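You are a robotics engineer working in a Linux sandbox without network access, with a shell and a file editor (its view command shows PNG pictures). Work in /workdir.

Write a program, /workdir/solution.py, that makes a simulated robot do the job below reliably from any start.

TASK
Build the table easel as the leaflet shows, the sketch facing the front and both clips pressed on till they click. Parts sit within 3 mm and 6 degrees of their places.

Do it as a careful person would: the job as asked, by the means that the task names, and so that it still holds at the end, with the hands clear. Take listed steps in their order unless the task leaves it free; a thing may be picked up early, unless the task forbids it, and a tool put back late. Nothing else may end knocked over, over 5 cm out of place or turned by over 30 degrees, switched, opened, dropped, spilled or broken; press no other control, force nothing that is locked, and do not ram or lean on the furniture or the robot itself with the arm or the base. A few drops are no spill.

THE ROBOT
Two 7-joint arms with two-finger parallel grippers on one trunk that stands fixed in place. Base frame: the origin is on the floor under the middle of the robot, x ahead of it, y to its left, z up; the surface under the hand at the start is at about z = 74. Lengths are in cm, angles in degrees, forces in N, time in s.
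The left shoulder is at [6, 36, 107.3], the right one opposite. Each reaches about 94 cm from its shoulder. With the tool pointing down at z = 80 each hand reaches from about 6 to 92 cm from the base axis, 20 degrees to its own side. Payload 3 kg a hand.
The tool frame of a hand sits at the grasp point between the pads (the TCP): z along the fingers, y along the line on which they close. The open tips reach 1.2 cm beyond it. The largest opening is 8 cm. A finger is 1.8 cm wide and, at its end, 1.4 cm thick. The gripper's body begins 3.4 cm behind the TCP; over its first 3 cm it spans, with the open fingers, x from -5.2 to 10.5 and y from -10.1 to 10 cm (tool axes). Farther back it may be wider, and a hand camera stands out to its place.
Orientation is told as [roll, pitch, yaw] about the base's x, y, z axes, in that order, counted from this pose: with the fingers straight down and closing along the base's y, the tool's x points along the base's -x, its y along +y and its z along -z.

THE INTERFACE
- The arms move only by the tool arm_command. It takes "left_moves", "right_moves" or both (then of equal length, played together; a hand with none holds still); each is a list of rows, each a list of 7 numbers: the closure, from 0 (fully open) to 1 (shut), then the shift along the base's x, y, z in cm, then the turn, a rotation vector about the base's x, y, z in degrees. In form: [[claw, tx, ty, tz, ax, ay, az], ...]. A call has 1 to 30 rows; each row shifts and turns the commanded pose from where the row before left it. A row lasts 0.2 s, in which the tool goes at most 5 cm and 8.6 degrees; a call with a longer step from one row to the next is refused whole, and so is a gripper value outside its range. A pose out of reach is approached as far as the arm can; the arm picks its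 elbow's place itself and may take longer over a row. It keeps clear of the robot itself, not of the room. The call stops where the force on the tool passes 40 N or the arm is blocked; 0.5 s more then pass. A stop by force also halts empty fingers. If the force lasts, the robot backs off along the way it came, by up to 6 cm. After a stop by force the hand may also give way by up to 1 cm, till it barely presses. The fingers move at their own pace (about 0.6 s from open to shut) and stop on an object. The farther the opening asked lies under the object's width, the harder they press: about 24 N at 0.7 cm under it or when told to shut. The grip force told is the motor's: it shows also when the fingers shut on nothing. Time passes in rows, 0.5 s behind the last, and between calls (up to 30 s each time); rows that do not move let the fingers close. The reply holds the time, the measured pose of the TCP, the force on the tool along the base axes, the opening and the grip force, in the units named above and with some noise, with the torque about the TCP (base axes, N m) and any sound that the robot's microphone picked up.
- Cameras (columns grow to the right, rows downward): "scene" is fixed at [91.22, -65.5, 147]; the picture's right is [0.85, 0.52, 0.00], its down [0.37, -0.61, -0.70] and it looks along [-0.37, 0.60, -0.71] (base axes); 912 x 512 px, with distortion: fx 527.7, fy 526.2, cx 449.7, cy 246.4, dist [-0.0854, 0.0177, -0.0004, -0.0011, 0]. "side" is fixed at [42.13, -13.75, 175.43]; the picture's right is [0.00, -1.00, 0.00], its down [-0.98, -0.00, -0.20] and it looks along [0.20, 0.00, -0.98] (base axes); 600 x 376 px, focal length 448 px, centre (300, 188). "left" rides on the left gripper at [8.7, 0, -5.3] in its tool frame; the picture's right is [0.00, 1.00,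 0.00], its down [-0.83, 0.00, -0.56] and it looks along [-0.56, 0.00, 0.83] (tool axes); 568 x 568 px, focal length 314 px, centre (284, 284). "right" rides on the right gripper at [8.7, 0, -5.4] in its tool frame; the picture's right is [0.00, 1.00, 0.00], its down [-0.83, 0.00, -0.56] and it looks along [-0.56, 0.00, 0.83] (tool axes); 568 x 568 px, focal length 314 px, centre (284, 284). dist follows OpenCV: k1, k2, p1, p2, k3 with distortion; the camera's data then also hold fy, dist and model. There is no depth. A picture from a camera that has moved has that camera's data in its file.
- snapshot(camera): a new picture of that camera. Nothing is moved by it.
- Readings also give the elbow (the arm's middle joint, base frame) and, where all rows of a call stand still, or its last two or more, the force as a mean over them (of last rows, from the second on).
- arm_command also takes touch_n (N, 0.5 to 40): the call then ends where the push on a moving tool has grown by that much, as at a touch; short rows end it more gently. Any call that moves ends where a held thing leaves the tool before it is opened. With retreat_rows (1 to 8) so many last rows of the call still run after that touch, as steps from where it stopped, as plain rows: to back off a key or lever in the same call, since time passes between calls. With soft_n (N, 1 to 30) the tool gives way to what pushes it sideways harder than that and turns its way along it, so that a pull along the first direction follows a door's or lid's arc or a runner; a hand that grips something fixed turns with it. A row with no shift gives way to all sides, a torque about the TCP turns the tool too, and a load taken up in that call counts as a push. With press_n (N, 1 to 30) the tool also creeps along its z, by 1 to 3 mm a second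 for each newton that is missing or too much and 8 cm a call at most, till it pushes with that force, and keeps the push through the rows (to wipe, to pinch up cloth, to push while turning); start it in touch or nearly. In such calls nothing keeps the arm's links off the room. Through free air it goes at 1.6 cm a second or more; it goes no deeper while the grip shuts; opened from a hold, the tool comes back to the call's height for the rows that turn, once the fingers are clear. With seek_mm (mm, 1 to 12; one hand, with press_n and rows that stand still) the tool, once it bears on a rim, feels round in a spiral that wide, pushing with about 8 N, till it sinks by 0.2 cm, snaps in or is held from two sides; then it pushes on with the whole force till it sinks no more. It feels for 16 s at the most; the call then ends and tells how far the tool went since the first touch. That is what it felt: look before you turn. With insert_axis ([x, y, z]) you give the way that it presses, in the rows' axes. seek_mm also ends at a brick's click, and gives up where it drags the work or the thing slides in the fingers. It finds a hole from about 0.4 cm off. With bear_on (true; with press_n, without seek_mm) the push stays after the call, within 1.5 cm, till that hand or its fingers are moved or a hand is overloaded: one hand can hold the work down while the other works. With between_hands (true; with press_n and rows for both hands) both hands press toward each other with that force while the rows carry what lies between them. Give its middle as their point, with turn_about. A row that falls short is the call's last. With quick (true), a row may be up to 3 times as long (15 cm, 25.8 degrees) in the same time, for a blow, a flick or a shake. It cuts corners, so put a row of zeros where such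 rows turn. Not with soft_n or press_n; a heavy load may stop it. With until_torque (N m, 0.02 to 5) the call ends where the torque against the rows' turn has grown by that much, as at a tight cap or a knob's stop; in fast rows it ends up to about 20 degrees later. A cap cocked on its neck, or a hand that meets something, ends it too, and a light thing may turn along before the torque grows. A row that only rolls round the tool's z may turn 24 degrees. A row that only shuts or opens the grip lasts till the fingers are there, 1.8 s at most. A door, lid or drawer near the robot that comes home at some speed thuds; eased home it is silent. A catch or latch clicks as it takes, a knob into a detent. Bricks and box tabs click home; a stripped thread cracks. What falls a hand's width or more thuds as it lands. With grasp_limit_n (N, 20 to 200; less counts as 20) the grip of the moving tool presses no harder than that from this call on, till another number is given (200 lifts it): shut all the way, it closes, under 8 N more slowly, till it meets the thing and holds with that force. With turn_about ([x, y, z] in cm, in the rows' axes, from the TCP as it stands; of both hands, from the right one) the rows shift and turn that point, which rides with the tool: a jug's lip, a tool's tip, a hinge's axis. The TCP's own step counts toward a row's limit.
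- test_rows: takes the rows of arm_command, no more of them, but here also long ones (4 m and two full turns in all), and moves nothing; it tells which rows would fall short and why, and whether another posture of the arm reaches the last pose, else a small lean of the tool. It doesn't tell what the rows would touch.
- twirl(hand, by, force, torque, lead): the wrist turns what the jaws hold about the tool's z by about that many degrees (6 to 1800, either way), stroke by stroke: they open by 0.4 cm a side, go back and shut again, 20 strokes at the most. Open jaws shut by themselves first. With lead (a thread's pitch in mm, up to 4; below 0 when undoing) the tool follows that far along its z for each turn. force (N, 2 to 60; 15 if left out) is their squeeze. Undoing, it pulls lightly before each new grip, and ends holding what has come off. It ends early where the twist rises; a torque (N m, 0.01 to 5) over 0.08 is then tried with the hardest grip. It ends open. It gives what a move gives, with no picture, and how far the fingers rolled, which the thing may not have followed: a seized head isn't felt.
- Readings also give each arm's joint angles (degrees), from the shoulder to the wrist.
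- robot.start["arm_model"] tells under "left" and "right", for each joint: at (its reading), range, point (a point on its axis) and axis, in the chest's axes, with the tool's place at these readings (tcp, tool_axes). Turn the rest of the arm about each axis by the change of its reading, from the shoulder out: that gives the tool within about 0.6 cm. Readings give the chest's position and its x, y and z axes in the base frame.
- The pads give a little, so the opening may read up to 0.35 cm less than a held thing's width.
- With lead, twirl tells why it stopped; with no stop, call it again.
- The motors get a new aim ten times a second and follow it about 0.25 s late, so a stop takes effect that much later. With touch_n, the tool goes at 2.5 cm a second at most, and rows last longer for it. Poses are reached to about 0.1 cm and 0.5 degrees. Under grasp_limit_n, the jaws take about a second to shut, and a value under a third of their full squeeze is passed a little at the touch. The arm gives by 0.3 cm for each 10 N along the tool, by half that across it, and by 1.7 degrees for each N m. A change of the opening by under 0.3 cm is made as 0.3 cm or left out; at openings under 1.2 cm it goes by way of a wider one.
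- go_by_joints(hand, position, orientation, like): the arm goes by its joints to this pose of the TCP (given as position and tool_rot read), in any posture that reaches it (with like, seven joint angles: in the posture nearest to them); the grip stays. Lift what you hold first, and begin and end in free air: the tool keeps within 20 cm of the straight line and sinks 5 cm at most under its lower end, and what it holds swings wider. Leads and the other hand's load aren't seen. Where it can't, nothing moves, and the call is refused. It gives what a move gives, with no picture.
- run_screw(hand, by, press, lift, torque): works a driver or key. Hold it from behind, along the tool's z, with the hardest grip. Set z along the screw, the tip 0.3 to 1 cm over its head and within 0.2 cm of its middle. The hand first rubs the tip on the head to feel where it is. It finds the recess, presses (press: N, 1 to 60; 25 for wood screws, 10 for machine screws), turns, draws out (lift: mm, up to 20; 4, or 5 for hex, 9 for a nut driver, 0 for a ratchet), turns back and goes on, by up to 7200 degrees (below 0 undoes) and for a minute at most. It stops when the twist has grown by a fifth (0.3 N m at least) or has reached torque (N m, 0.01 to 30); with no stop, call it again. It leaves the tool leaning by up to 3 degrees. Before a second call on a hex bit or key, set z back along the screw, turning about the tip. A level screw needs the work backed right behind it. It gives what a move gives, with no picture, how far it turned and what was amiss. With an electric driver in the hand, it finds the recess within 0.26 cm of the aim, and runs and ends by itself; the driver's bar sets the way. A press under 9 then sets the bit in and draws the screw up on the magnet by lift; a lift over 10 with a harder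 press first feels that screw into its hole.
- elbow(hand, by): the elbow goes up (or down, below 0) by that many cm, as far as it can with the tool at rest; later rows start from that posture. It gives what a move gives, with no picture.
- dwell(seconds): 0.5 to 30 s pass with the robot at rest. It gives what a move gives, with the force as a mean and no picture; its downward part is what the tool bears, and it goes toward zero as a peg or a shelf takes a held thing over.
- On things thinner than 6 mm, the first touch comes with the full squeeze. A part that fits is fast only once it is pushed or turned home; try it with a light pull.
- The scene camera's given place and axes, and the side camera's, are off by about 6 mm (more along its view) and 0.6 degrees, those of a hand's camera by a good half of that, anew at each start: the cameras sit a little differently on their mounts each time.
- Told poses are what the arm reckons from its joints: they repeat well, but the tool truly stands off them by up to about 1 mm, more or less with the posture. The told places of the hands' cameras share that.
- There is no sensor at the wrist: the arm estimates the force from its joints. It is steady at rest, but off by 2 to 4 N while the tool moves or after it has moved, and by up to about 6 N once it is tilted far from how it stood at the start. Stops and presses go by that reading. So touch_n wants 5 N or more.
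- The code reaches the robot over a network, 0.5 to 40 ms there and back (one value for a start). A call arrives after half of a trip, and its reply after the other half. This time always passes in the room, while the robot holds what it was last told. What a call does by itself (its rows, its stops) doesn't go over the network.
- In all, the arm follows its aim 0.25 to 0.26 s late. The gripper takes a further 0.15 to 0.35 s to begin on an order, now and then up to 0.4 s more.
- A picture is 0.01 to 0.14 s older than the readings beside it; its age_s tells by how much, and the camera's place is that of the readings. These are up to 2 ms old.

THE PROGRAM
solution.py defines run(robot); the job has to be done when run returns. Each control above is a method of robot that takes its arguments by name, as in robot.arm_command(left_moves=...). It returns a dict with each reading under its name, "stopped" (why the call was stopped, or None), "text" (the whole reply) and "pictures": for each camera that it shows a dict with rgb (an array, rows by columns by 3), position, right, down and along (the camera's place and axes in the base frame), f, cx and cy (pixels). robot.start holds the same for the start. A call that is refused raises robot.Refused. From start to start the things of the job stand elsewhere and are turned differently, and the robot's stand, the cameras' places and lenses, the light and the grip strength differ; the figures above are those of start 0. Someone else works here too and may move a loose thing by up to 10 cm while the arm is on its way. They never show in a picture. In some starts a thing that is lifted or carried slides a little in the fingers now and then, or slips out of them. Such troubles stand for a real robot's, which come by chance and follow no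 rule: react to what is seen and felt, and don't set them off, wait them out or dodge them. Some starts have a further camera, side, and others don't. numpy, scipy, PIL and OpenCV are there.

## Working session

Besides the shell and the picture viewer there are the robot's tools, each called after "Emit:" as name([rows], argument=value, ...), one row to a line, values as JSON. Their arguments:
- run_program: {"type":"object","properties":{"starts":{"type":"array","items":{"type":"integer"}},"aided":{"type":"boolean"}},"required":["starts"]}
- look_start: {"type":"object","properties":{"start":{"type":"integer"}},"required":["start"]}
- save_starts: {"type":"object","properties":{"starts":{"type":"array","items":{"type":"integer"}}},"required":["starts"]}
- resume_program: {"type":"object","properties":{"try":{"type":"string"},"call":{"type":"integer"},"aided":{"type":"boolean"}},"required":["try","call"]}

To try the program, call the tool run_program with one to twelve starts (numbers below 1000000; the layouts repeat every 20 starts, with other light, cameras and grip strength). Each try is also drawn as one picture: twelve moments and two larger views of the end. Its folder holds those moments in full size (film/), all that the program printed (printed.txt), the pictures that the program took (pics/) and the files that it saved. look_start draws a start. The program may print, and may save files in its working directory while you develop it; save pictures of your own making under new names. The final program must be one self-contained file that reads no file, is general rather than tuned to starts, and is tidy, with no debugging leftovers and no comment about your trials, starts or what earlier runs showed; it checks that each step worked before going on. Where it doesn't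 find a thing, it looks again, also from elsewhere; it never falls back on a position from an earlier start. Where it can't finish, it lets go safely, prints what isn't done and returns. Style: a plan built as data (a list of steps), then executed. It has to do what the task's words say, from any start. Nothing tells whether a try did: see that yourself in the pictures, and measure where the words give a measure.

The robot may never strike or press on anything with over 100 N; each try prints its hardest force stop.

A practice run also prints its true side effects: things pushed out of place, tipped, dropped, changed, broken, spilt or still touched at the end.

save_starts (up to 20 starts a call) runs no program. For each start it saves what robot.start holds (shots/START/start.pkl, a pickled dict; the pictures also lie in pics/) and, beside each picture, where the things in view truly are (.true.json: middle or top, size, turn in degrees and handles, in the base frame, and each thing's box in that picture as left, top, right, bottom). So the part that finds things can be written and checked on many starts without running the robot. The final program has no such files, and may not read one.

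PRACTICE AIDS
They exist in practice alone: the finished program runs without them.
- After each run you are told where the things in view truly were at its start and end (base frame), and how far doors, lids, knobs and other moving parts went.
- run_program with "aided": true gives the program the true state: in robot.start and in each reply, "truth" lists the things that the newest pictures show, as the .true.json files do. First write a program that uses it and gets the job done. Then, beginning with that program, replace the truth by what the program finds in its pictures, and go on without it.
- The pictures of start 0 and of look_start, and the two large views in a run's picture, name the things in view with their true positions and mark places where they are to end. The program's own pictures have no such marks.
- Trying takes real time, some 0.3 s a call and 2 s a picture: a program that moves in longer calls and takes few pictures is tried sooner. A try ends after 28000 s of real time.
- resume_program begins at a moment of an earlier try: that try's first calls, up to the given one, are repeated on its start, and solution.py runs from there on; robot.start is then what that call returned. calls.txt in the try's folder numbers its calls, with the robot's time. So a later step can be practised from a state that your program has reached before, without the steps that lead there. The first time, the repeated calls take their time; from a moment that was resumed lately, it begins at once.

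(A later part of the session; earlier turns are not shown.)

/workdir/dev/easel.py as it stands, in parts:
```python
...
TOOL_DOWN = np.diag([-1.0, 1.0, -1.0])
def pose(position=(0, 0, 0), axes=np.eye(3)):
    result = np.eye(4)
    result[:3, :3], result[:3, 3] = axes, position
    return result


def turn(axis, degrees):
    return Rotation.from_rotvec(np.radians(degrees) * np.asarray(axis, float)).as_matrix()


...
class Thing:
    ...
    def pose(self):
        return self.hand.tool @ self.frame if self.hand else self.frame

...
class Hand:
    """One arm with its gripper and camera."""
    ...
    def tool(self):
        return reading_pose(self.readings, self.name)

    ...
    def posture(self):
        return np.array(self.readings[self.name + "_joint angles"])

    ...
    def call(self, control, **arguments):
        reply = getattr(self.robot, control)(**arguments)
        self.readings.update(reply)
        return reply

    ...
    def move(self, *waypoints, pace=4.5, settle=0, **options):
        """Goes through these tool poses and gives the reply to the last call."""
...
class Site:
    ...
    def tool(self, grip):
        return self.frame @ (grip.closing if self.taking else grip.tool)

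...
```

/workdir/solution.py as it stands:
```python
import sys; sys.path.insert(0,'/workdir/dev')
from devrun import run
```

```bash
cd /workdir; cat src/i_bench.py src/j_work.py src/k_plan.py; cat dev/devrun.py dev/spy.py dev/tools.py dev/build.sh
```

```text
# ---------------------------------------------------------------------------- the bench

KIT = {BASE: 1, RACK: 1, HOLDER: 1, SIDE: 2, BOARD: 1, CLIP: 2, LEDGE: 1, RAIL: 2, CUP: 1}
# Camera places for the left hand, with pitch and yaw; the right hand's are their mirror images.
LOOKOUTS = [((40, 26, 119), 24, 0), ((60, 24, 119), 24, 0), ((56, 32, 115), 12, -85), ((54, 14, 115), 15, 65)]
MORE_LOOKOUTS = [((34, 18, 116), 34, -35), ((70, 17, 118), 8, 0), ((48, 42, 117), 22, -45)]
CONFIRMED = 0.5
ABOUT_TURN = pose(axes=turn(Z, 180))


class Bench:
    """The table, what is known of the things on it, and the two hands that look at them."""

    def __init__(self, robot):
        readings = dict(robot.start)
        self.hands = [Hand(robot, name, readings) for name in ("left", "right")]
        self.things, self.seated = [], {}
        self.backdrop, self.wall, self.bare = np.zeros((0, 3)), np.inf, np.zeros((0, 2))

    def all_of(self, kind):
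        return [thing for thing in self.things if thing.kind is kind]

    @property
    def base(self):
        if not self.all_of(BASE):
            raise Trouble("the base is not to be seen")
        return self.all_of(BASE)[0]

    def other(self, hand):
        return self.hands[hand is self.hands[0]]

    def held(self, hand):
        return next((thing for thing in self.things if thing.hand is hand), None)

    # ---- moving about

    def room(self, *without):
        clouds = [apply(t.pose, t.kind.outline) for t in self.things if t not in without]
        return Room(np.vstack([self.backdrop, *clouds]), self.wall)

    def travel(self, hand, goal):
        thing, other = self.held(hand), self.other(hand)
        room = self.room(thing).plus(arm_points(other.chain, other.posture, other.tool, other.gap))
        route = room.route(hand, goal, hand.gap, thing and (thing.kind.solid, thing.frame))
        if route is None:
            raise Trouble(f"there is no clear way for the {hand.name} hand")
        stopped = hand.move(*route, settle=1)["stopped"]
        if stopped or difference(hand.tool, goal) > (1.0,):
            raise Trouble(f"the {hand.name} hand did not arrive ({stopped or 'out of reach'})")

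    def park(self, hand):
        goal = pose((38, 43 * hand.outward, 112), TOOL_DOWN)
        if difference(hand.tool, goal)[0] > 3:
            self.travel(hand, goal)

    # ---- looking

    def survey(self):
        """Looks the table over from above, adjusts the cameras and finds everything."""
        for hand in self.hands:
            hand.move(shifted(hand.tool, Z * (113 - hand.tool[2, 3])))
        views = self.look_round(LOOKOUTS)
        for hand in self.hands:
            hand.table_shade = table_shade([view for view in views if view.hand is hand])
        self.take_stock(views, self.hands)
        if self.missing():
            views += self.look_round(MORE_LOOKOUTS)
            self.take_stock(views, self.hands)
        unknowns = {thing: at_rest(thing, 0.15, 1) for thing in self.things}
        unknowns.update({hand: mount_error(hand, 0.2, 0.2) for hand in self.hands})
        unknowns.update({view: Unknown(np.eye(4), 0.04, 0.05) for view in views})
        Fit(views, unknowns, self.things).refine(((6, 2.5), (4, 1.5), (4, 1.2))).commit()
        self.backdrop, self.wall, self.bare = Chart(views, self.things).backdrop()

    def look_round(self, lookouts):
        views = []
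        for (x, y, z), pitch, yaw in lookouts:
            for hand in self.hands:
                hand.move(hand.tool_for_camera((x, y * hand.outward, z), pitch, yaw * hand.outward))
            views += [hand.look() for hand in self.hands]
        return views

    def missing(self):
        return [kind for kind, count in KIT.items() for _ in range(count - len(self.all_of(kind)))]

    def take_stock(self, views, hands=()):
        """Looks in these pictures for all that is missing."""
        for kind in self.missing():
            load = [(rider, seat) for rider, seat in STORED.get(kind, ()) if rider is not RAIL]
            adjusted = hands if kind is BASE else ()
            for guesses in self.guesses(kind, views):
                quality, fit = recognise(kind, guesses, views, self.things, load, adjusted)
                if quality > CONFIRMED:
                    self.things.append(fit.commit().things[0])
                    note("found", kind.name, quality, fit.things[0].middle())
                    break

    def guesses(self, kind, views):
        """Lists of poses to try, the likeliest first: the part's usual places, then anywhere."""
        seats = [stand.pose @ seat for stand in self.things for stored, seat in STORED.get(stand.kind, ())
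                 if stored is kind]
        seats += [seat @ ABOUT_TURN for seat in seats if len(kind.twins) == 1]
        seats += [self.base.pose @ step.seat for step in PLAN if step.kind is kind and self.all_of(BASE)]
        yield [seat for seat in seats if not crowded(Thing(kind, seat), self.all_of(kind), 0.3)]
        chart, ways = Chart(views, self.things), resting(kind)
        yield chart.guesses(kind, ways[:1], [TABLE], 8) + chart.guesses(kind, ways[1:] * (kind in PINCHES), [TABLE], 6)

    def relocate(self, thing, view):
        """Corrects a part's pose from a close picture; tells whether it is still there."""
        unknowns = {thing: at_rest(thing, 0.5, 3)}
        fit = Fit([view], unknowns, self.things).search(pixels_for(1.5, thing, [view])).refine()
        quality = fit.quality(thing)
        note("relocate", thing.kind.name, quality, fit.support()[thing], fit.twists()[:3], np.degrees(fit.twists()[3:]))
        if quality > CONFIRMED:
            fit.commit()
        return quality > CONFIRMED

    def measure(self, view, thing, roughly=False):
        """Measures the easel and, in the same picture, a part in the fingers or just let go of."""
        base, scale = self.base, 4 if roughly else 1
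        riders = {part: base for part in self.seated.values()}
        unknowns = {base: at_rest(base, 0.12 * scale, 0.4 * scale)}
        unknowns[thing] = in_fingers(0.1 * scale, scale) if thing.hand else loose(thing, 0.05 * scale, 0.5 * scale)
        if roughly:
            Fit([view], {base: unknowns[base]}, self.things, riders).search(20).commit()
            Fit([view], {thing: unknowns[thing]}, self.things).search(24).commit()
        unknowns.update({part: at_rest(part, 0.04, 0.5) for part in riders})
        fit = Fit([view], unknowns, self.things, riders).refine(((8, 3), (4, 1.5), (4, 1.2)))
        support = fit.support()
        fit.commit()
        note("measure", *((t.kind.name, support[t]) for t in support))
        return support[base][0], support[thing][0]

    def seat(self, step):
        """Where a part has to go: its place in the plan, moved as the parts that bear it are."""
        seat = self.base.pose @ step.seat
        points, nominal, actual = apply(seat, step.kind.outline), [], []
        for place, bearer in [(self.base.pose, self.base)] + [(self.base.pose @ done.seat, part) for done, part in
                                                            ((s, self.seated[s.name]) for s in PLAN if s.name in self.seated)]:
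            if bearer is not self.seated.get(step.name):
                twin = min(bearer.kind.twins, key=lambda twin: difference(bearer.pose @ twin, place)[1])
                near = points[bearer.kind.solid.distance(apply(inverse(place), points)) < 0.3]
                nominal.append(near)
                actual.append(apply(bearer.pose @ twin @ inverse(place), near))
        nominal, actual = np.vstack(nominal), np.vstack(actual)
        spin = Rotation.align_vectors(actual - actual.mean(0), nominal - nominal.mean(0))[0].as_matrix()
        return pose(actual.mean(0), spin) @ pose(-nominal.mean(0)) @ seat

    def spots(self, thing):
        """Poses on the bare table at which a part could be set down."""
        room, bare = self.room(thing), cKDTree(self.bare)
        tall = cKDTree(room.points[room.points[:, 2] > TABLE + 3, :2])
        middles = sorted(self.bare[::23], key=lambda at: 0.15 * np.linalg.norm(at - (55, 0)) - min(tall.query(at)[0], 18))
        chosen, spots = [], []
        for middle in middles:
            if len(spots) < 200 and all(np.linalg.norm(middle - other) > 6 for other in chosen):
                frames = [pose((*middle, TABLE), turn(Z, yaw)) @ resting(thing.kind)[0]
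                          for yaw in range(0, 360 // len(thing.kind.twins), 22)]
                rim = block(*zip(thing.kind.solid.low - 1.5, thing.kind.solid.high + 1.5))
                frames = [frame for frame in frames
                          if bare.query(apply(frame, np.vstack([rim, thing.kind.skin[::9]]))[:, :2])[0].max() < CELL
                          and room.clearance(thing.kind.solid, shifted(frame, Z)) > 0.99]
                chosen += [middle] * bool(frames)
                spots += frames
        return spots


# ---------------------------------------------------------------------------- handling the parts

class Builder(Bench):
    """Carries out the steps of the plan."""

    def do(self, step):
        for _ in range(4):
            hand, grip, source, target = self.choose(step)
            thing = min(self.all_of(step.kind), key=lambda part: apart(step.kind, part.pose, source.frame))
            note("way", step.name, hand.name, grip.tool[:3, 3], grip.width, lean(source.tool(grip)), lean(target.tool(grip)))
            self.park(self.other(hand))
            self.take(hand, thing, grip, source)
            if target.depth == step.depth:
                return self.put_in(hand, thing, grip, target, step)
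            self.set_down(hand, thing, grip, target)

    def choose(self, step):
        """The hand and grip for the next move of a step, and the sites from which and to which it goes."""
        ways, plans = [], []
        for thing in self.all_of(step.kind):
            if thing not in self.seated.values():
                room, out = self.room(thing), self.base.pose[:3, :3] @ step.out
                source = Site(step.kind, thing.pose, room, taking=True)
                seats = [Site(step.kind, self.seat(step) @ twin, room, out, step.depth) for twin in step.kind.twins]
                ways += direct(self.hands, [source], seats)
                plans.append((thing, source, seats))
        if not ways:
            for thing, source, seats in plans:
                ways += by_way_of(self.hands, source, seats, self.spots(thing))
        if not ways:
            raise Trouble("no grip leads from where the part is to its seat")
        return min(ways, key=lambda way: way[0])[1]

    def take(self, hand, thing, grip, site):
        _, empty, loaded = site.ways(grip)
        planned = site.tool(grip)
        hand.closure = 1 - site.gap(grip) / WIDEST
        self.travel(hand, empty[-1])
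        if not self.relocate(thing, hand.look()) or apart(thing.kind, thing.pose, site.frame) > 1.0:
            raise Trouble("the part has been moved")
        goal = thing.pose @ grip.closing
        hand.move(goal @ inverse(planned) @ empty[-1], goal @ pose((0, 0, -3.5)), pace=3)
        reply = hand.move(goal, pace=0.5, touch_n=8, settle=1)
        if reply["stopped"] or not self.relocate(thing, hand.look()):
            raise Trouble("the fingers did not get round the part")
        hand.creep(thing.pose @ grip.closing)
        hand.open_to(0)
        note("gripped", hand.gap, hand.readings[hand.name + "_grip_force"], hand.force)
        if abs(hand.gap - grip.width) > 0.45:
            raise Trouble("the fingers did not close on the part")
        thing.frame, thing.hand = inverse(grip.tool), hand
        shift = hand.tool[:3, 3] - planned[:3, 3]
        hand.move(shifted(hand.tool, loaded[0][:3, 3] - planned[:3, 3]), pace=0.6)
        hand.move(*(shifted(tool, shift) for tool in loaded[1:]), pace=3)

    def check_hold(self, hand, grip):
        if abs(hand.gap - grip.width) > 0.45:
            raise Trouble("the part slipped out")

    def put_in(self, hand, thing, grip, site, step):
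        _, empty, loaded = site.ways(grip)
        twin = min(step.kind.twins, key=lambda twin: difference(self.seat(step) @ twin, site.frame)[1])

        def tool_at(height):
            return shifted(self.seat(step) @ twin, site.out * height) @ inverse(thing.frame)

        def miss(height):
            return to_twist(inverse(shifted(self.seat(step), site.out * height)) @ thing.pose @ inverse(twin)) * (1, 1, 1, 57.3, 57.3, 57.3)
        self.travel(hand, loaded[-1])
        self.check_hold(hand, grip)
        self.measure(hand.look(), thing, roughly=True)
        note("in hand", to_twist(thing.frame @ grip.tool) * (1, 1, 1, 57.3, 57.3, 57.3))
        change = tool_at(step.depth + 0.4) @ inverse(loaded[0])
        hand.move(change @ loaded[-1], tool_at(step.depth + 0.8), pace=1.5)
        for height in (0.4, 0.2):
            hand.creep(tool_at(step.depth + height))
            self.measure(hand.look(), thing)
            note("miss", miss(step.depth + height))
        hand.creep(tool_at(step.depth + 0.1))
        note("miss", miss(step.depth + 0.1), hand.force)
        reply = hand.move(tool_at(-0.2), pace=0.12, touch_n=7, settle=1)
        note("down", reply["stopped"], miss(0), hand.force, sounds(reply))
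        if step.kind is CLIP:
            reply = hand.move(tool_at(-1.0), pace=0.1, touch_n=30, settle=1)
            note("pressed", reply["stopped"], miss(0), hand.force, sounds(reply))
        self.measure(hand.look(), thing, roughly=True)
        note("seated", miss(0))
        self.let_go(hand, thing, grip, site)
        self.measure(hand.look(), thing, roughly=True)
        note("released", miss(0))
        if apart(step.kind, thing.pose, self.seat(step)) > 0.3:
            raise Trouble("the part is not in its seat")
        self.seated[step.name] = thing

    def let_go(self, hand, thing, grip, site):
        thing.pass_to(None)
        hand.open_to(site.gap(grip))
        back = inverse(site.tool(grip)) @ site.ways(grip)[1][-1]
        hand.move(hand.tool @ pose((0, 0, -2.5)), pace=0.8)
        hand.move(hand.tool @ pose((0, 0, 2.5)) @ back, pace=3, settle=1)

    def set_down(self, hand, thing, grip, site):
        _, empty, loaded = site.ways(grip)
        self.travel(hand, loaded[-1])
        self.check_hold(hand, grip)
        Fit([hand.look()], {thing: in_fingers(0.4, 4)}, self.things).search(24).refine().commit()
        goal = site.frame @ inverse(thing.frame)
        hand.move(shifted(goal, 0.9 * Z), pace=2)
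        hand.move(shifted(goal, -0.2 * Z), pace=0.15, touch_n=6, settle=1)
        self.let_go(hand, thing, grip, site)
        thing.frame = site.frame
        if not self.relocate(thing, hand.look()):
            raise Trouble("the part did not stay where it was set down")


# ---------------------------------------------------------------------------- the plan

# A part's seat in the base's frame, the way in which it comes out of it, and how deep it sits in it.
Step = namedtuple("Step", "name kind seat out depth")

LEAN = turn(X, -18.6)
BOARD_SEAT = pose((-2.5, -2.66, 5.4), LEAN) @ pose((0, -0.3, 0))
PLAN = [
    Step("left side", SIDE, pose((-8.5, 0, 0.8)), Z, 1.2),
    Step("right side", SIDE, pose((3.5, 0, 0.8)), Z, 1.2),
    Step("low rail", RAIL, pose((-2.5, 4.8, 2.6)), Z, 2.8),
    Step("top rail", RAIL, pose((-2.5, 2.2, 13.0)), Z, 2.8),
    Step("ledge", LEDGE, pose((-2.5, -3.95, 3.8)), Z, 1.3),
    Step("board", BOARD, BOARD_SEAT, Z, 0.9),
    Step("left clip", CLIP, BOARD_SEAT @ pose((-5.5, 0, 13.6)), LEAN @ Z, 1.9),
    Step("right clip", CLIP, BOARD_SEAT @ pose((5.5, 0, 13.6)), LEAN @ Z, 1.9),
    Step("cup", CUP, pose((9.2, 3.0, 0.8)), Z, 1.2),
]


def sounds(reply):
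    return {k: v for k, v in reply.items() if "sound" in k or "heard" in k}


def note(*a):
    pass


def run(robot):
    builder = Builder(robot)
    builder.survey()
    for step in PLAN:
        builder.do(step)
    for hand in builder.hands:
        builder.park(hand)
import sys,time,traceback; sys.path.insert(0,'/workdir/dev')
import easel, numpy as np
from spy import Spy
def fmt(a):
    if isinstance(a,np.ndarray): return '['+' '.join(fmt(x) for x in a)+']'
    if isinstance(a,(float,np.floating)): return f'{a:.2f}'.replace('-0.00','0').rstrip('0').rstrip('.') or '0'
    if isinstance(a,(tuple,list)): return '('+' '.join(fmt(x) for x in a)+')'
    return str(a)
def run(robot,f=None):
    robot=Spy(robot); log=open('log.txt','w'); t0=time.time()
    def note(*a):
        log.write(f'{robot.n} {robot.last["t"]:.0f}s '+' '.join(fmt(x) for x in a)+'\n'); log.flush()
    easel.note=note
    try: (f or easel.run)(robot)
    except Exception: note(traceback.format_exc()); print(traceback.format_exc()[-300:])
    finally:
        note('real',time.time()-t0); robot.save()
"""Development only: wraps the robot, logs calls and keeps pictures."""
import pickle, numpy as np, time, cv2
class Spy:
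    def __init__(s,robot,quiet=False):
        s._r=robot; s.start=robot.start; s.Refused=robot.Refused; s.log=[]; s.n=0; s.last=dict(robot.start); s.tag=''; s.quiet=quiet; s.calls=[]
    def __getattr__(s,name):
        f=getattr(s._r,name)
        def g(**k):
            s.n+=1
            o=f(**k)
            if name=='snapshot':
                p=dict(o['pictures'][k['camera']]); p['rgb']=cv2.imencode('.png',np.asarray(p['rgb']))[1]
                a=k['camera']; p.update(arm=a,tag=f'{s.n} {s.tag}',truth=o.get('truth'),gap=s.last.get(a+'_finger_gap'),call=s.n); s.log.append(p)
            else:
                s.last.update(o)
            s.calls.append((s.n,name,k,{a:b for a,b in o.items() if a!='pictures'}))
            return o
        return g
    def save(s):
        pickle.dump(dict(start={k:v for k,v in s.start.items() if k!='pictures'},start_pics={h:{k:v for k,v in s.start['pictures'][h].items() if k!='rgb'} for h in s.start['pictures']},pics=s.log,calls=s.calls),open('spy.pkl','wb'))
import sys,pickle; sys.path.insert(0,'/workdir/dev')
from easel import *
import easel
class FakeHand:
    def __init__(s,n):
        s.name=n; s.told_mount=pose((8.66,0,-5.37 if n=='left' else -5.41),np.c_[Y,unit(np.array([-.8268,0,-.5625])),unit(np.array([-.5625,0,.8268]))]); s.mount=s.told_mount.copy()
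KINDS={'easel base':BASE,'easel side':SIDE,'cross rail':RAIL,'pencil ledge':LEDGE,'drawing board':BOARD,'stump cup':CUP,'board clip':CLIP,'slotted rack':RACK,'board holder':HOLDER}
def truth_things(tr):
    out=[]
    for t in tr:
        if t['name'] in KINDS:
            k=KINDS[t['name']]; R=turn(Z,t['yaw'])@turn(X,t['tilt'])
            out.append(Thing(k,pose(np.array(t['centre'])-R@k.solid.middle,R)))
    return out
def overlay(view,things,scale=1,gain=1.3,crop=None,fit=None):
    im=np.clip(255*(view.rgb/255.)**(1/gain),0,255).astype(np.uint8)[:,:,::-1]
    im=cv2.resize(im,None,fx=scale,fy=scale,interpolation=cv2.INTER_CUBIC)
    f=fit or Fit([view],{t:loose(t,1,1) for t in things},things) if things else None
    for t in things:
        pts,px,n,e=f.samples(view,t,3.5)
        for p in px:
            q=((p+.5)*scale-.5).round().astype(int); im[q[1],q[0]]=(255,255,0)
            if scale>=2: im[q[1]:q[1]+2,q[0]:q[0]+2]=(255,255,0)
    if crop is not None: im=im[int(crop[1]*scale):int(crop[3]*scale),int(crop[0]*scale):int(crop[2]*scale)]
    return cv2.rotate(im,cv2.ROTATE_180)
def grid(ims,cols,out='/workdir/tmp/a.png'):
    h=max(i.shape[0] for i in ims); w=max(i.shape[1] for i in ims)
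    ims=[np.pad(i,((0,h-i.shape[0]),(0,w-i.shape[1]),(0,0))) for i in ims]
    while len(ims)%cols: ims.append(np.zeros_like(ims[0]))
    cv2.imwrite(out,np.vstack([np.hstack(ims[i:i+cols]) for i in range(0,len(ims),cols)]))
def tw(T): t=to_twist(T); return np.r_[t[:3],np.degrees(t[3:])].round(3)
def yaw_of(T): return round(float(np.degrees(np.arctan2(T[1,0],T[0,0]))),2)
np.set_printoptions(suppress=True,linewidth=200)
def load_spy(path):
    d=pickle.load(open(path+'/spy.pkl','rb')); H={n:FakeHand(n) for n in('left','right')}
    for n in H:
        H[n].told_mount=inverse(reading_pose(d['start'],n))@camera_pose(d['start_pics'][n]); H[n].mount=H[n].told_mount.copy()
    V=[]
    for p in d['pics']:
        p=dict(p); p['rgb']=cv2.imdecode(p['rgb'],1); v=View(p,H[p['arm']],p['gap']); v.tag=p['tag']; v.truth=p['truth']; V.append(v)
    return d,H,V
def all_truth(s):
    import json,glob
    out={}
    for f in sorted(glob.glob(f'/workdir/shots/{s}/pics/*.true.json')):
        j=json.load(open(f)); j=j['things'] if isinstance(j,dict) and 'things' in j else j
        for t in j: out[(t['name'],tuple(t['centre']))]=t
    return list(out.values())
#!/bin/bash
cat /workdir/src/[a-z]_*.py > /workdir/dev/easel.py
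```

View /workdir/runs/009_start17/film.png

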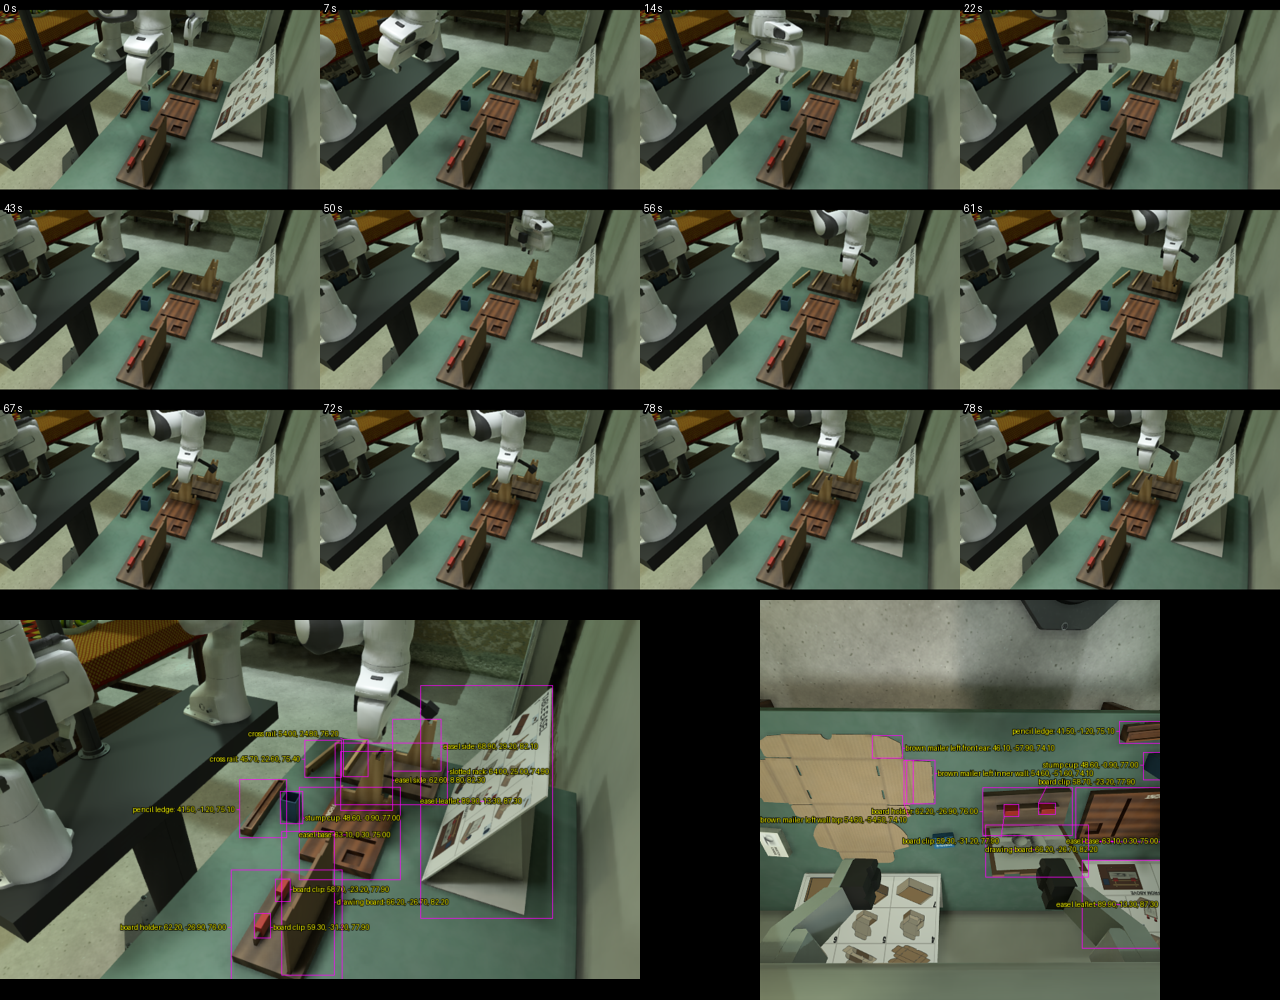

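```bash
cd /workdir; cat > tmp/calls.py <<'E'
import sys,pickle
d=pickle.load(open(sys.argv[1]+'/spy.pkl','rb'))
a,b=int(sys.argv[2]),int(sys.argv[3])
for n,name,k,o in d['calls']:
    if a<=n<=b and name!='snapshot':
        kk={x:(len(y) if isinstance(y,list) else y) for x,y in k.items()}
        print(n,name,kk)
        if len(sys.argv)>4: print(o['text']); print([x for x in o])
        else:
            h='left' if 'left_moves' in k else 'right'
            print('   ',o['t'],o[h+'_position'],o[h+'_tool_rot'],'F',o[h+'_wrist_force'],'T',o[h+'_torque'],'gap',o[h+'_finger_gap'],o[h+'_grip_force'],o['stopped'])
E
python tmp/calls.py runs/009_start17 28 52; python tmp/calls.py runs/009_start17 48 48 v;python tmp/calls.py runs/009_start17 50 50 v | head -40
```

```text
28 arm_command {'left_moves': 2}
    57.0 [70.98, 21.18, 87.59] [0.2, 0.1, -178.7] F [-0.1, 0.8, 0.6] T [-0.12, -0.01, 0.15] gap 2.56 0.1 None
29 arm_command {'left_moves': 2}
    58.0 [71.07, 21.13, 87.62] [-0.3, -0.1, -178.7] F [-0.1, 1.1, 0.4] T [-0.2, 0.06, 0.08] gap 2.56 0.1 None
30 arm_command {'left_moves': 2}
    58.9 [71.02, 21.21, 87.61] [0.2, 0.1, -178.7] F [0.0, 0.8, 0.3] T [-0.24, 0.03, 0.07] gap 2.56 0.1 None
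31 arm_command {'left_moves': 1}
    60.0 [71.02, 21.21, 87.61] [0.2, 0.1, -178.7] F [0.1, 1.0, 0.2] T [-0.25, 0.05, 0.07] gap 0.87 23.5 None
32 arm_command {'left_moves': 4}
    61.3 [71.0, 21.23, 89.49] [0.2, 0.1, -178.6] F [0.4, 0.5, -1.6] T [-0.14, -0.05, -0.1] gap 0.87 23.1 None
33 arm_command {'left_moves': 1}
    62.0 [71.03, 21.16, 91.0] [0.1, 0.1, -178.7] F [-0.4, 1.2, -1.2] T [-0.19, -0.02, 0.01] gap 0.87 22.9 None
34 arm_command {'left_moves': 6}
    63.7 [64.57, 8.81, 90.9] [0.2, 0.0, -177.2] F [0.7, 0.6, 0.4] T [-0.16, 0.03, 0.02] gap 0.87 23.6 None
36 arm_command {'left_moves': 2}
    64.7 [64.45, 8.85, 89.75] [0.2, 0.0, -176.3] F [0.8, 0.3, 0.8] T [-0.12, 0.07, 0.11] gap 0.87 23.8 None
37 arm_command {'left_moves': 2}
    65.6 [64.59, 8.77, 89.31] [0.2, 0.0, -176.3] F [0.6, 0.7, 1.2] T [-0.13, 0.11, 0.13] gap 0.87 23.4 None
38 arm_command {'left_moves': 2}
    66.5 [64.59, 8.78, 89.3] [0.2, 0.0, -176.3] F [0.6, 0.7, 1.2] T [-0.13, 0.12, 0.13] gap 0.87 22.6 None
39 arm_command {'left_moves': 2}
    67.4 [64.46, 8.84, 89.38] [0.2, 0.0, -176.8] F [0.8, 1.0, 0.6] T [-0.16, 0.0, 0.05] gap 0.87 22.9 None
41 arm_command {'left_moves': 2}
    68.5 [64.49, 8.75, 89.17] [0.7, 0.2, -176.3] F [0.3, 0.8, 0.9] T [-0.23, -0.06, 0.04] gap 0.87 23.0 None
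42 arm_command {'left_moves': 2}
    69.3 [64.59, 8.78, 89.03] [0.2, 0.1, -176.3] F [0.1, 0.4, 0.9] T [-0.14, -0.03, 0.16] gap 0.87 22.8 None
43 arm_command {'left_moves': 2}
    70.3 [64.5, 8.73, 89.14] [0.2, 0.1, -176.3] F [1.0, 0.6, 0.0] T [-0.16, 0.04, 0.0] gap 0.87 23.2 None
45 arm_command {'left_moves': 2}
    71.2 [64.47, 8.85, 88.99] [0.2, 0.1, -176.8] F [0.8, 0.9, 0.3] T [-0.1, 0.02, 0.02] gap 0.87 22.5 None
46 arm_command {'left_moves': 2}
    72.2 [64.53, 8.75, 89.09] [0.4, -0.4, -176.3] F [0.7, 0.5, 0.0] T [-0.11, 0.02, -0.01] gap 0.87 23.1 None
47 arm_command {'left_moves': 2}
    73.1 [64.52, 8.73, 89.09] [0.2, 0.1, -176.3] F [1.1, 0.3, -0.3] T [-0.1, 0.09, 0.0] gap 0.87 22.6 None
48 arm_command {'left_moves': 15, 'touch_n': 7}
    74.6 [64.53, 8.72, 89.01] [0.2, 0.1, -176.3] F [0.9, 0.3, 0.8] T [-0.01, 0.13, 0.03] gap 0.87 23.0 stopped in row 5 (left hand): the force on the tool changed by as much as was asked; the commanded pose now lies on the row's line, as far along as the tool got
50 arm_command {'left_moves': 1}
    75.8 [64.53, 8.73, 89.01] [0.2, 0.1, -176.3] F [0.9, 0.2, 0.7] T [-0.04, 0.15, 0.03] gap 1.88 0.0 None
51 arm_command {'left_moves': 4}
    77.1 [64.51, 8.77, 91.48] [0.2, 0.1, -176.3] F [1.6, 1.8, -1.7] T [-0.29, 0.04, 0.0] gap 1.87 0.1 None
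52 arm_command {'left_moves': 3}
    78.2 [64.55, 8.78, 95.0] [0.2, 0.1, -176.3] F [-0.3, 1.8, -1.0] T [-0.28, -0.05, -0.07] gap 1.87 0.1 None
48 arm_command {'left_moves': 15, 'touch_n': 7}
t: 74.6
left_position: [64.53, 8.72, 89.01]
left_tool_rot: [0.2, 0.1, -176.3]
left_wrist_force: [0.9, 0.3, 0.8]
left_torque: [-0.01, 0.13, 0.03]
left_finger_gap: 0.87
left_grip_force: 23.0
left_joint angles: [1.8, 32.0, 25.4, 105.0, -18.0, 46.8, -140.0]
left_elbow: [28.89, 31.7, 130.11]
right_position: [38.05, -43.01, 112.02]
right_tool_rot: [-0.1, -0.1, 0.3]
right_wrist_force: [-0.2, 1.5, -1.8]
right_torque: [-0.37, 0.0, 0.22]
right_finger_gap: 8.0
right_grip_force: 0.0
right_joint angles: [1.0, -43.1, -11.0, 149.4, -7.9, 73.2, -5.1]
right_elbow: [-9.72, -37.9, 135.88]
left joints allow a turn about the tool's z of: [90.0, -300.0]
chest position: [0.01, -0.01, 107.32]
chest axes: [[1.0, 0.0, 0.0], [0.0, 1.0, 0.0], [0.0, 0.0, 1.0]]
stopped in row 5 (left hand): the force on the tool changed by as much as was asked; the commanded pose now lies on the row's line, as far along as the tool got
['stopped', 'text', 't', 'left_position', 'left_tool_rot', 'left_wrist_force', 'left_torque', 'left_finger_gap', 'left_grip_force', 'left_joint angles', 'left_elbow', 'right_position', 'right_tool_rot', 'right_wrist_force', 'right_torque', 'right_finger_gap', 'right_grip_force', 'right_joint angles', 'right_elbow', "left joints allow a turn about the tool's z of", 'chest position', 'chest axes', 'stopped in row 5 (left hand)', 'truth']
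50 arm_command {'left_moves': 1}
t: 75.8
left_position: [64.53, 8.73, 89.01]
left_tool_rot: [0.2, 0.1, -176.3]
left_wrist_force: [0.9, 0.2, 0.7]
left_mean force: [0.94, 0.16, 0.77]
left_torque: [-0.04, 0.15, 0.03]
left_finger_gap: 1.88
left_grip_force: 0.0
left_joint angles: [1.8, 32.0, 25.4, 105.0, -18.0, 46.8, -140.0]
left_elbow: [28.89, 31.7, 130.11]
right_position: [38.05, -43.01, 112.02]
right_tool_rot: [-0.1, -0.1, 0.3]
right_wrist_force: [-0.2, 1.5, -1.8]
right_mean force: [-0.19, 1.49, -1.78]
right_torque: [-0.36, 0.0, 0.21]
right_finger_gap: 8.0
right_grip_force: 0.1
right_joint angles: [1.0, -43.1, -11.0, 149.4, -7.9, 73.2, -5.1]
right_elbow: [-9.72, -37.9, 135.88]
left joints allow a turn about the tool's z of: [90.0, -300.0]
chest position: [0.01, -0.01, 107.32]
chest axes: [[1.0, 0.0, 0.0], [0.0, 1.0, 0.0], [0.0, 0.0, 1.0]]
['stopped', 'text', 't', 'left_position', 'left_tool_rot', 'left_wrist_force', 'left_mean force', 'left_torque', 'left_finger_gap', 'left_grip_force', 'left_joint angles', 'left_elbow', 'right_position', 'right_tool_rot', 'right_wrist_force', 'right_mean force', 'right_torque', 'right_finger_gap', 'right_grip_force', 'right_joint angles', 'right_elbow', "left joints allow a turn about the tool's z of", 'chest position', 'chest axes', 'truth']
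```

```bash
cd /workdir; cat > dev/exp1.py <<'E'
import sys; sys.path.insert(0,'/workdir/dev')
from easel import *
def run(robot):
    rd=dict(robot.start); h=Hand(robot,'left',rd)
    out=open('log.txt','w')
    h.move(pose((62,9,102),turn(Z,-90)@TOOL_DOWN),settle=2)
    ref=pose((62,9,102),turn(Z,-90)@TOOL_DOWN)
    cmd=np.zeros(6)
    def go(rows,tag,**o):
        nonlocal cmd
        rows=np.array(rows,float); cmd=cmd+rows.sum(0)
        r=h.call('arm_command',left_moves=[[0.0]+[float(v) for v in x] for x in rows],**o)
        m=np.r_[h.tool[:3,3]-ref[:3,3],Rotation.from_matrix(h.tool[:3,:3]@ref[:3,:3].T).as_rotvec(degrees=True)]
        out.write(f'{tag} cmd {np.round(cmd,2).tolist()} err {np.round(m-cmd,2).tolist()} q {h.posture.tolist()}\n'); out.flush()
    Z6=np.zeros(6); E=np.eye(6)
    go([Z6]*2,'rest'); go([Z6]*10,'rest')
    for i in range(8): go([0.03*E[1]],'y+')
    for i in range(8): go([-0.03*E[1]],'y-')
    for i in range(6): go([0.03*E[0]],'x+')
    for i in range(6): go([0.15*E[5]],'yaw+')
    for i in range(6): go([-0.15*E[5]],'yaw-')
    rng=np.random.default_rng(0)
    for i in range(8):
        d=rng.uniform(-1,1,6)*[.1,.1,.1,.4,.4,.4]
        go([d],'step')
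        amp=np.array([.3,.3,.3,1,1,1.]); pts=[Z6]+[amp*(-1)**k*a for k,a in enumerate([1,.8,.6,.45,.3,.2,.1])]+[Z6]
        go(np.repeat(np.diff(pts,axis=0),1,axis=0),'dither')
    for i in range(8):
        d=rng.uniform(-1,1,6)*[.1,.1,0,.4,.4,.4]
        go([d+E[2]]+[-.2*E[2]]*5,'updown')
    for i in range(4): go([Z6]*5,'rest')
E
echo 'import sys; sys.path.insert(0,"/workdir/dev")
from exp1 import run' > solution.py
```

```text
(no output)
```

Emit:
run_program(starts=[17])

```text
start 17: the program ran to its end; ended at 73 s after 66 calls; force stops 0; side effects: none; picture: runs/010_start17/film.png
truly, at the start (base frame, cm): easel base middle [63.1, 0.3, 75.0], turned -87.0 degrees; easel side middle [68.9, 29.2, 82.1], turned -89.0 degrees; easel side middle [69.1, 21.2, 82.1], turned -89.0 degrees; cross rail middle [45.7, 22.6, 75.4], turned -99.0 degrees; cross rail middle [54.0, 24.8, 76.2], turned -89.0 degrees; pencil ledge middle [41.5, -1.2, 75.1], turned 96.0 degrees; drawing board middle [66.2, -26.7, 82.2], turned -86.0 degrees; stump cup middle [48.6, -0.9, 77.0], turned -173.0 degrees; board clip middle [58.7, -23.2, 77.9], turned -86.0 degrees; board clip middle [59.3, -31.2, 77.9], turned -86.0 degrees; slotted rack middle [64.0, 25.0, 74.9], turned -89.0 degrees; board holder middle [62.2, -26.9, 76.0], turned -86.0 degrees; easel leaflet middle [89.9, 13.3, 87.3], turned -89.0 degrees; eraser pack middle [72.0, -47.0, 74.9], turned -83.0 degrees
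truly, at the end (base frame, cm): easel base middle [63.1, 0.3, 75.0], turned -87.0 degrees; easel side middle [68.9, 29.2, 82.1], turned -89.0 degrees; easel side middle [69.1, 21.2, 82.1], turned -89.0 degrees; cross rail middle [45.7, 22.6, 75.4], turned -99.0 degrees; cross rail middle [54.0, 24.8, 76.2], turned -89.0 degrees; pencil ledge middle [41.5, -1.2, 75.1], turned 96.0 degrees; drawing board middle [66.2, -26.7, 82.2], turned -86.0 degrees; stump cup middle [48.6, -0.9, 77.0], turned -173.0 degrees; board clip middle [58.7, -23.2, 77.9], turned -86.0 degrees; board clip middle [59.3, -31.2, 77.9], turned -86.0 degrees; slotted rack middle [64.0, 25.0, 74.9], turned -89.0 degrees; board holder middle [62.2, -26.9, 76.0], turned -86.0 degrees; easel leaflet middle [89.9, 13.3, 87.3], turned -89.0 degrees; eraser pack middle [72.0, -47.0, 74.9], turned -83.0 degrees
```

```bash
cd /workdir; cat $(ls -d runs/* | tail -1)/log.txt | cut -c1-170
```

```text
rest cmd [0.0, 0.0, 0.0, 0.0, 0.0, 0.0] err [-0.04, -0.07, 0.03, 0.1, -0.1, 0.1] q [10.7, 15.8, 16.4, 106.0, -5.3, 58.8, -60.6]
rest cmd [0.0, 0.0, 0.0, 0.0, 0.0, 0.0] err [-0.04, -0.07, 0.03, 0.1, -0.1, 0.1] q [10.7, 15.8, 16.4, 106.0, -5.3, 58.8, -60.6]
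y+ cmd [0.0, 0.03, 0.0, 0.0, 0.0, 0.0] err [-0.04, -0.1, 0.03, 0.1, -0.1, 0.1] q [10.7, 15.8, 16.4, 106.0, -5.3, 58.8, -60.6]
y+ cmd [0.0, 0.06, 0.0, 0.0, 0.0, 0.0] err [-0.04, -0.13, 0.03, 0.1, -0.1, 0.1] q [10.7, 15.8, 16.4, 106.0, -5.3, 58.8, -60.6]
y+ cmd [0.0, 0.09, 0.0, 0.0, 0.0, 0.0] err [-0.06, -0.07, 0.05, 0.0, -0.1, 0.1] q [10.7, 15.7, 16.4, 106.2, -5.2, 58.7, -60.7]
y+ cmd [0.0, 0.12, 0.0, 0.0, 0.0, 0.0] err [-0.07, -0.11, 0.04, 0.1, -0.1, 0.1] q [10.7, 15.7, 16.4, 106.2, -5.2, 58.8, -60.7]
y+ cmd [0.0, 0.15, 0.0, 0.0, 0.0, 0.0] err [0.03, -0.07, 0.01, 0.1, -0.1, 0.1] q [10.6, 15.8, 16.4, 106.1, -5.2, 58.8, -60.8]
y+ cmd [0.0, 0.18, 0.0, 0.0, 0.0, 0.0] err [0.03, -0.1, 0.02, 0.1, -0.1, 0.1] q [10.6, 15.8, 16.4, 106.1, -5.2, 58.8, -60.8]
y+ cmd [0.0, 0.21, 0.0, 0.0, 0.0, 0.0] err [-0.04, -0.05, 0.03, 0.0, -0.1, 0.1] q [10.6, 15.6, 16.4, 106.3, -5.2, 58.7, -60.9]
y+ cmd [0.0, 0.24, 0.0, 0.0, 0.0, 0.0] err [-0.05, -0.09, 0.02, 0.1, -0.1, 0.1] q [10.6, 15.7, 16.4, 106.3, -5.2, 58.7, -60.8]
y- cmd [0.0, 0.21, 0.0, 0.0, 0.0, 0.0] err [-0.05, -0.06, 0.02, 0.1, -0.1, 0.1] q [10.6, 15.6, 16.4, 106.3, -5.2, 58.7, -60.8]
y- cmd [0.0, 0.18, 0.0, 0.0, 0.0, 0.0] err [-0.04, -0.03, 0.02, 0.1, -0.1, 0.1] q [10.6, 15.6, 16.4, 106.3, -5.2, 58.7, -60.8]
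y- cmd [0.0, 0.15, 0.0, 0.0, 0.0, 0.0] err [0.01, -0.08, 0.02, 0.1, -0.1, 0.1] q [10.6, 15.8, 16.4, 106.1, -5.3, 58.8, -60.8]
y- cmd [0.0, 0.12, 0.0, 0.0, 0.0, 0.0] err [0.02, -0.05, 0.03, 0.1, -0.1, 0.1] q [10.6, 15.8, 16.4, 106.1, -5.2, 58.8, -60.8]
y- cmd [0.0, 0.09, 0.0, 0.0, 0.0, 0.0] err [0.02, -0.02, 0.03, 0.1, -0.1, 0.1] q [10.6, 15.8, 16.4, 106.1, -5.2, 58.8, -60.8]
y- cmd [0.0, 0.06, 0.0, 0.0, 0.0, 0.0] err [-0.08, -0.04, 0.03, 0.1, -0.1, 0.1] q [10.7, 15.7, 16.4, 106.2, -5.2, 58.7, -60.7]
y- cmd [0.0, 0.03, 0.0, 0.0, 0.0, 0.0] err [-0.03, -0.1, 0.03, 0.1, -0.1, 0.1] q [10.7, 15.8, 16.4, 106.0, -5.3, 58.8, -60.6]
y- cmd [0.0, 0.0, 0.0, 0.0, 0.0, 0.0] err [-0.02, -0.06, 0.04, 0.1, -0.1, 0.1] q [10.7, 15.8, 16.4, 106.0, -5.3, 58.8, -60.6]
x+ cmd [0.03, 0.0, 0.0, 0.0, 0.0, 0.0] err [-0.05, -0.06, 0.04, 0.1, -0.1, 0.1] q [10.7, 15.8, 16.4, 106.0, -5.3, 58.8, -60.6]
x+ cmd [0.06, 0.0, 0.0, 0.0, 0.0, 0.0] err [-0.08, -0.06, 0.04, 0.1, -0.1, 0.1] q [10.7, 15.8, 16.4, 106.0, -5.3, 58.8, -60.6]
x+ cmd [0.09, 0.0, 0.0, 0.0, 0.0, 0.0] err [-0.02, -0.03, 0.03, 0.1, -0.1, 0.1] q [10.7, 15.9, 16.4, 105.9, -5.3, 58.9, -60.7]
x+ cmd [0.12, 0.0, 0.0, 0.0, 0.0, 0.0] err [-0.06, -0.04, 0.04, 0.1, -0.1, 0.1] q [10.7, 15.9, 16.4, 105.9, -5.3, 58.9, -60.7]
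x+ cmd [0.15, 0.0, 0.0, 0.0, 0.0, 0.0] err [-0.09, -0.04, 0.04, 0.1, -0.1, 0.1] q [10.7, 15.9, 16.4, 105.9, -5.3, 58.9, -60.7]
x+ cmd [0.18, 0.0, 0.0, 0.0, 0.0, 0.0] err [0.02, -0.08, 0.02, 0.1, -0.1, 0.1] q [10.7, 16.2, 16.4, 105.5, -5.4, 59.0, -60.7]
yaw+ cmd [0.18, 0.0, 0.0, 0.0, 0.0, 0.15] err [0.01, -0.07, 0.04, 0.1, -0.1, -0.05] q [10.7, 16.2, 16.4, 105.5, -5.4, 59.0, -60.7]
yaw+ cmd [0.18, 0.0, 0.0, 0.0, 0.0, 0.3] err [0.01, -0.07, 0.04, 0.1, -0.1, -0.2] q [10.7, 16.2, 16.4, 105.5, -5.4, 59.0, -60.7]
yaw+ cmd [0.18, 0.0, 0.0, 0.0, 0.0, 0.45] err [0.01, -0.07, 0.04, 0.1, -0.1, -0.35] q [10.7, 16.2, 16.4, 105.5, -5.4, 59.0, -60.7]
yaw+ cmd [0.18, 0.0, 0.0, 0.0, 0.0, 0.6] err [0.01, -0.08, 0.04, 0.1, -0.1, -0.0] q [10.8, 16.2, 16.3, 105.5, -5.3, 59.0, -60.2]
yaw+ cmd [0.18, 0.0, 0.0, 0.0, 0.0, 0.75] err [0.01, -0.07, 0.04, 0.1, -0.1, -0.15] q [10.8, 16.2, 16.3, 105.5, -5.3, 59.0, -60.2]
yaw+ cmd [0.18, 0.0, 0.0, 0.0, 0.0, 0.9] err [0.01, -0.07, 0.04, 0.1, -0.1, -0.3] q [10.8, 16.2, 16.3, 105.5, -5.3, 59.0, -60.2]
yaw- cmd [0.18, 0.0, 0.0, 0.0, 0.0, 0.75] err [0.01, -0.07, 0.04, 0.1, -0.1, -0.15] q [10.8, 16.2, 16.3, 105.5, -5.3, 59.0, -60.2]
yaw- cmd [0.18, 0.0, 0.0, 0.0, 0.0, 0.6] err [0.01, -0.07, 0.04, 0.1, -0.1, -0.0] q [10.8, 16.2, 16.3, 105.5, -5.3, 59.0, -60.2]
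yaw- cmd [0.18, 0.0, 0.0, 0.0, 0.0, 0.45] err [0.01, -0.07, 0.04, 0.1, -0.1, 0.15] q [10.8, 16.2, 16.3, 105.5, -5.3, 59.0, -60.2]
yaw- cmd [0.18, 0.0, 0.0, 0.0, 0.0, 0.3] err [0.01, -0.07, 0.04, 0.1, -0.1, -0.2] q [10.7, 16.2, 16.4, 105.5, -5.4, 59.0, -60.7]
yaw- cmd [0.18, 0.0, 0.0, 0.0, 0.0, 0.15] err [0.01, -0.07, 0.03, 0.1, -0.1, -0.05] q [10.7, 16.2, 16.4, 105.5, -5.4, 59.0, -60.7]
yaw- cmd [0.18, 0.0, 0.0, 0.0, 0.0, -0.0] err [0.01, -0.07, 0.04, 0.1, -0.1, 0.1] q [10.7, 16.2, 16.4, 105.5, -5.4, 59.0, -60.7]
step cmd [0.21, -0.05, -0.09, -0.39, 0.25, 0.33] err [-0.02, -0.02, 0.01, 0.19, 0.15, -0.23] q [10.6, 16.4, 16.4, 105.3, -5.0, 59.3, -60.9]
dither cmd [0.21, -0.05, -0.09, -0.39, 0.25, 0.33] err [-0.03, -0.04, -0.01, 0.09, 0.05, -0.13] q [10.6, 16.4, 16.5, 105.5, -4.9, 59.0, -60.8]
step cmd [0.23, -0.0, -0.08, -0.04, 0.5, -0.07] err [-0.04, -0.1, 0.0, 0.24, -0.0, -0.23] q [10.7, 16.6, 16.4, 105.0, -5.3, 59.7, -61.1]
dither cmd [0.23, -0.0, -0.08, -0.04, 0.5, -0.07] err [-0.03, -0.05, 0.03, 0.04, -0.0, -0.23] q [10.6, 16.5, 16.5, 105.1, -5.2, 59.6, -61.2]
step cmd [0.3, -0.09, -0.04, -0.3, 0.79, -0.03] err [-0.06, -0.06, 0.01, 0.1, 0.11, -0.27] q [10.5, 16.8, 16.6, 104.6, -4.8, 60.1, -61.5]
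dither cmd [0.3, -0.09, -0.04, -0.3, 0.79, -0.03] err [-0.07, -0.07, 0.02, -0.0, -0.09, -0.17] q [10.5, 16.7, 16.6, 104.9, -4.8, 59.8, -61.4]
step cmd [0.26, -0.11, -0.13, -0.6, 0.93, 0.08] err [-0.04, -0.06, 0.07, 0.1, 0.17, -0.29] q [10.4, 16.8, 16.6, 104.6, -4.4, 60.0, -61.6]
dither cmd [0.26, -0.11, -0.13, -0.6, 0.93, 0.08] err [-0.01, -0.09, 0.02, -0.0, 0.07, 0.11] q [10.4, 16.8, 16.6, 104.7, -4.4, 59.8, -61.2]
step cmd [0.28, -0.13, -0.03, -0.21, 1.08, 0.2] err [-0.05, -0.07, 0.03, 0.11, 0.12, 0.1] q [10.6, 17.0, 16.6, 104.3, -4.7, 60.6, -60.9]
dither cmd [0.28, -0.13, -0.03, -0.21, 1.08, 0.2] err [-0.01, -0.08, 0.04, 0.01, 0.12, -0.01] q [10.5, 17.0, 16.6, 104.2, -4.7, 60.5, -60.9]
step cmd [0.32, -0.15, -0.11, -0.04, 1.1, 0.05] err [-0.05, -0.07, 0.02, -0.17, 0.1, 0.15] q [10.5, 17.0, 16.6, 104.3, -4.7, 60.4, -60.9]
dither cmd [0.32, -0.15, -0.11, -0.04, 1.1, 0.05] err [-0.0, -0.07, 0.05, -0.16, -0.1, 0.15] q [10.5, 17.0, 16.6, 104.4, -4.9, 60.2, -60.9]
step cmd [0.32, -0.08, -0.02, -0.15, 1.16, -0.09] err [-0.07, -0.05, 0.05, -0.05, -0.26, 0.29] q [10.5, 16.8, 16.6, 104.5, -4.8, 60.2, -61.0]
dither cmd [0.32, -0.08, -0.02, -0.15, 1.16, -0.09] err [-0.05, -0.06, 0.02, -0.05, -0.06, -0.01] q [10.4, 16.9, 16.6, 104.3, -4.8, 60.4, -61.3]
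step cmd [0.34, -0.11, -0.04, 0.16, 0.94, 0.01] err [-0.06, -0.02, 0.04, -0.36, 0.16, -0.11] q [10.4, 16.9, 16.6, 104.3, -4.8, 60.4, -61.3]
dither cmd [0.34, -0.11, -0.04, 0.16, 0.94, 0.01] err [-0.01, -0.01, 0.02, -0.06, -0.04, -0.11] q [10.5, 17.0, 16.6, 104.3, -5.1, 60.3, -61.1]
updown cmd [0.25, -0.04, -0.04, -0.05, 1.24, -0.35] err [0.01, -0.05, 0.04, -0.05, 0.16, -0.26] q [10.3, 17.0, 16.7, 104.1, -4.7, 60.8, -61.9]
updown cmd [0.22, -0.11, -0.04, 0.19, 1.02, -0.7] err [0.01, -0.06, 0.02, -0.08, -0.02, 0.1] q [10.5, 16.9, 16.7, 104.4, -5.1, 60.4, -61.5]
updown cmd [0.2, -0.17, -0.04, 0.25, 0.86, -0.57] err [-0.01, -0.02, 0.03, -0.15, 0.14, -0.13] q [10.5, 16.8, 16.8, 104.5, -5.1, 60.4, -61.5]
updown cmd [0.14, -0.08, -0.04, -0.06, 0.97, -0.22] err [0.02, -0.06, 0.04, 0.16, 0.03, 0.03] q [10.5, 16.8, 16.7, 104.5, -5.1, 60.4, -61.1]
updown cmd [0.13, 0.01, -0.04, -0.12, 1.06, 0.17] err [0.03, -0.07, 0.05, 0.22, -0.06, -0.37] q [10.4, 16.7, 16.7, 104.7, -5.0, 60.4, -61.2]
updown cmd [0.22, -0.0, -0.04, -0.12, 1.09, 0.4] err [-0.03, -0.03, 0.04, 0.22, -0.09, -0.1] q [10.4, 16.7, 16.6, 104.6, -5.0, 60.4, -60.7]
updown cmd [0.2, 0.05, -0.04, 0.22, 0.78, 0.58] err [-0.01, -0.07, 0.04, -0.13, 0.22, -0.28] q [10.4, 16.7, 16.7, 104.6, -5.0, 60.4, -60.7]
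updown cmd [0.29, 0.14, -0.04, 0.51, 1.16, 0.95] err [0.0, -0.08, -0.01, 0.08, 0.14, -0.14] q [10.5, 17.0, 16.5, 104.1, -5.4, 61.0, -60.0]
rest cmd [0.29, 0.14, -0.04, 0.51, 1.16, 0.95] err [-0.01, -0.07, -0.0, 0.08, 0.14, -0.14] q [10.5, 17.0, 16.5, 104.1, -5.4, 61.0, -60.0]
rest cmd [0.29, 0.14, -0.04, 0.51, 1.16, 0.95] err [-0.01, -0.07, -0.0, 0.08, 0.14, -0.14] q [10.5, 17.0, 16.5, 104.1, -5.4, 61.0, -60.0]
rest cmd [0.29, 0.14, -0.04, 0.51, 1.16, 0.95] err [0.0, -0.07, -0.0, 0.08, 0.14, -0.14] q [10.5, 17.0, 16.5, 104.1, -5.4, 61.0, -60.0]
rest cmd [0.29, 0.14, -0.04, 0.51, 1.16, 0.95] err [0.0, -0.07, -0.0, 0.08, 0.14, -0.14] q [10.5, 17.0, 16.5, 104.1, -5.4, 61.0, -60.0]
```

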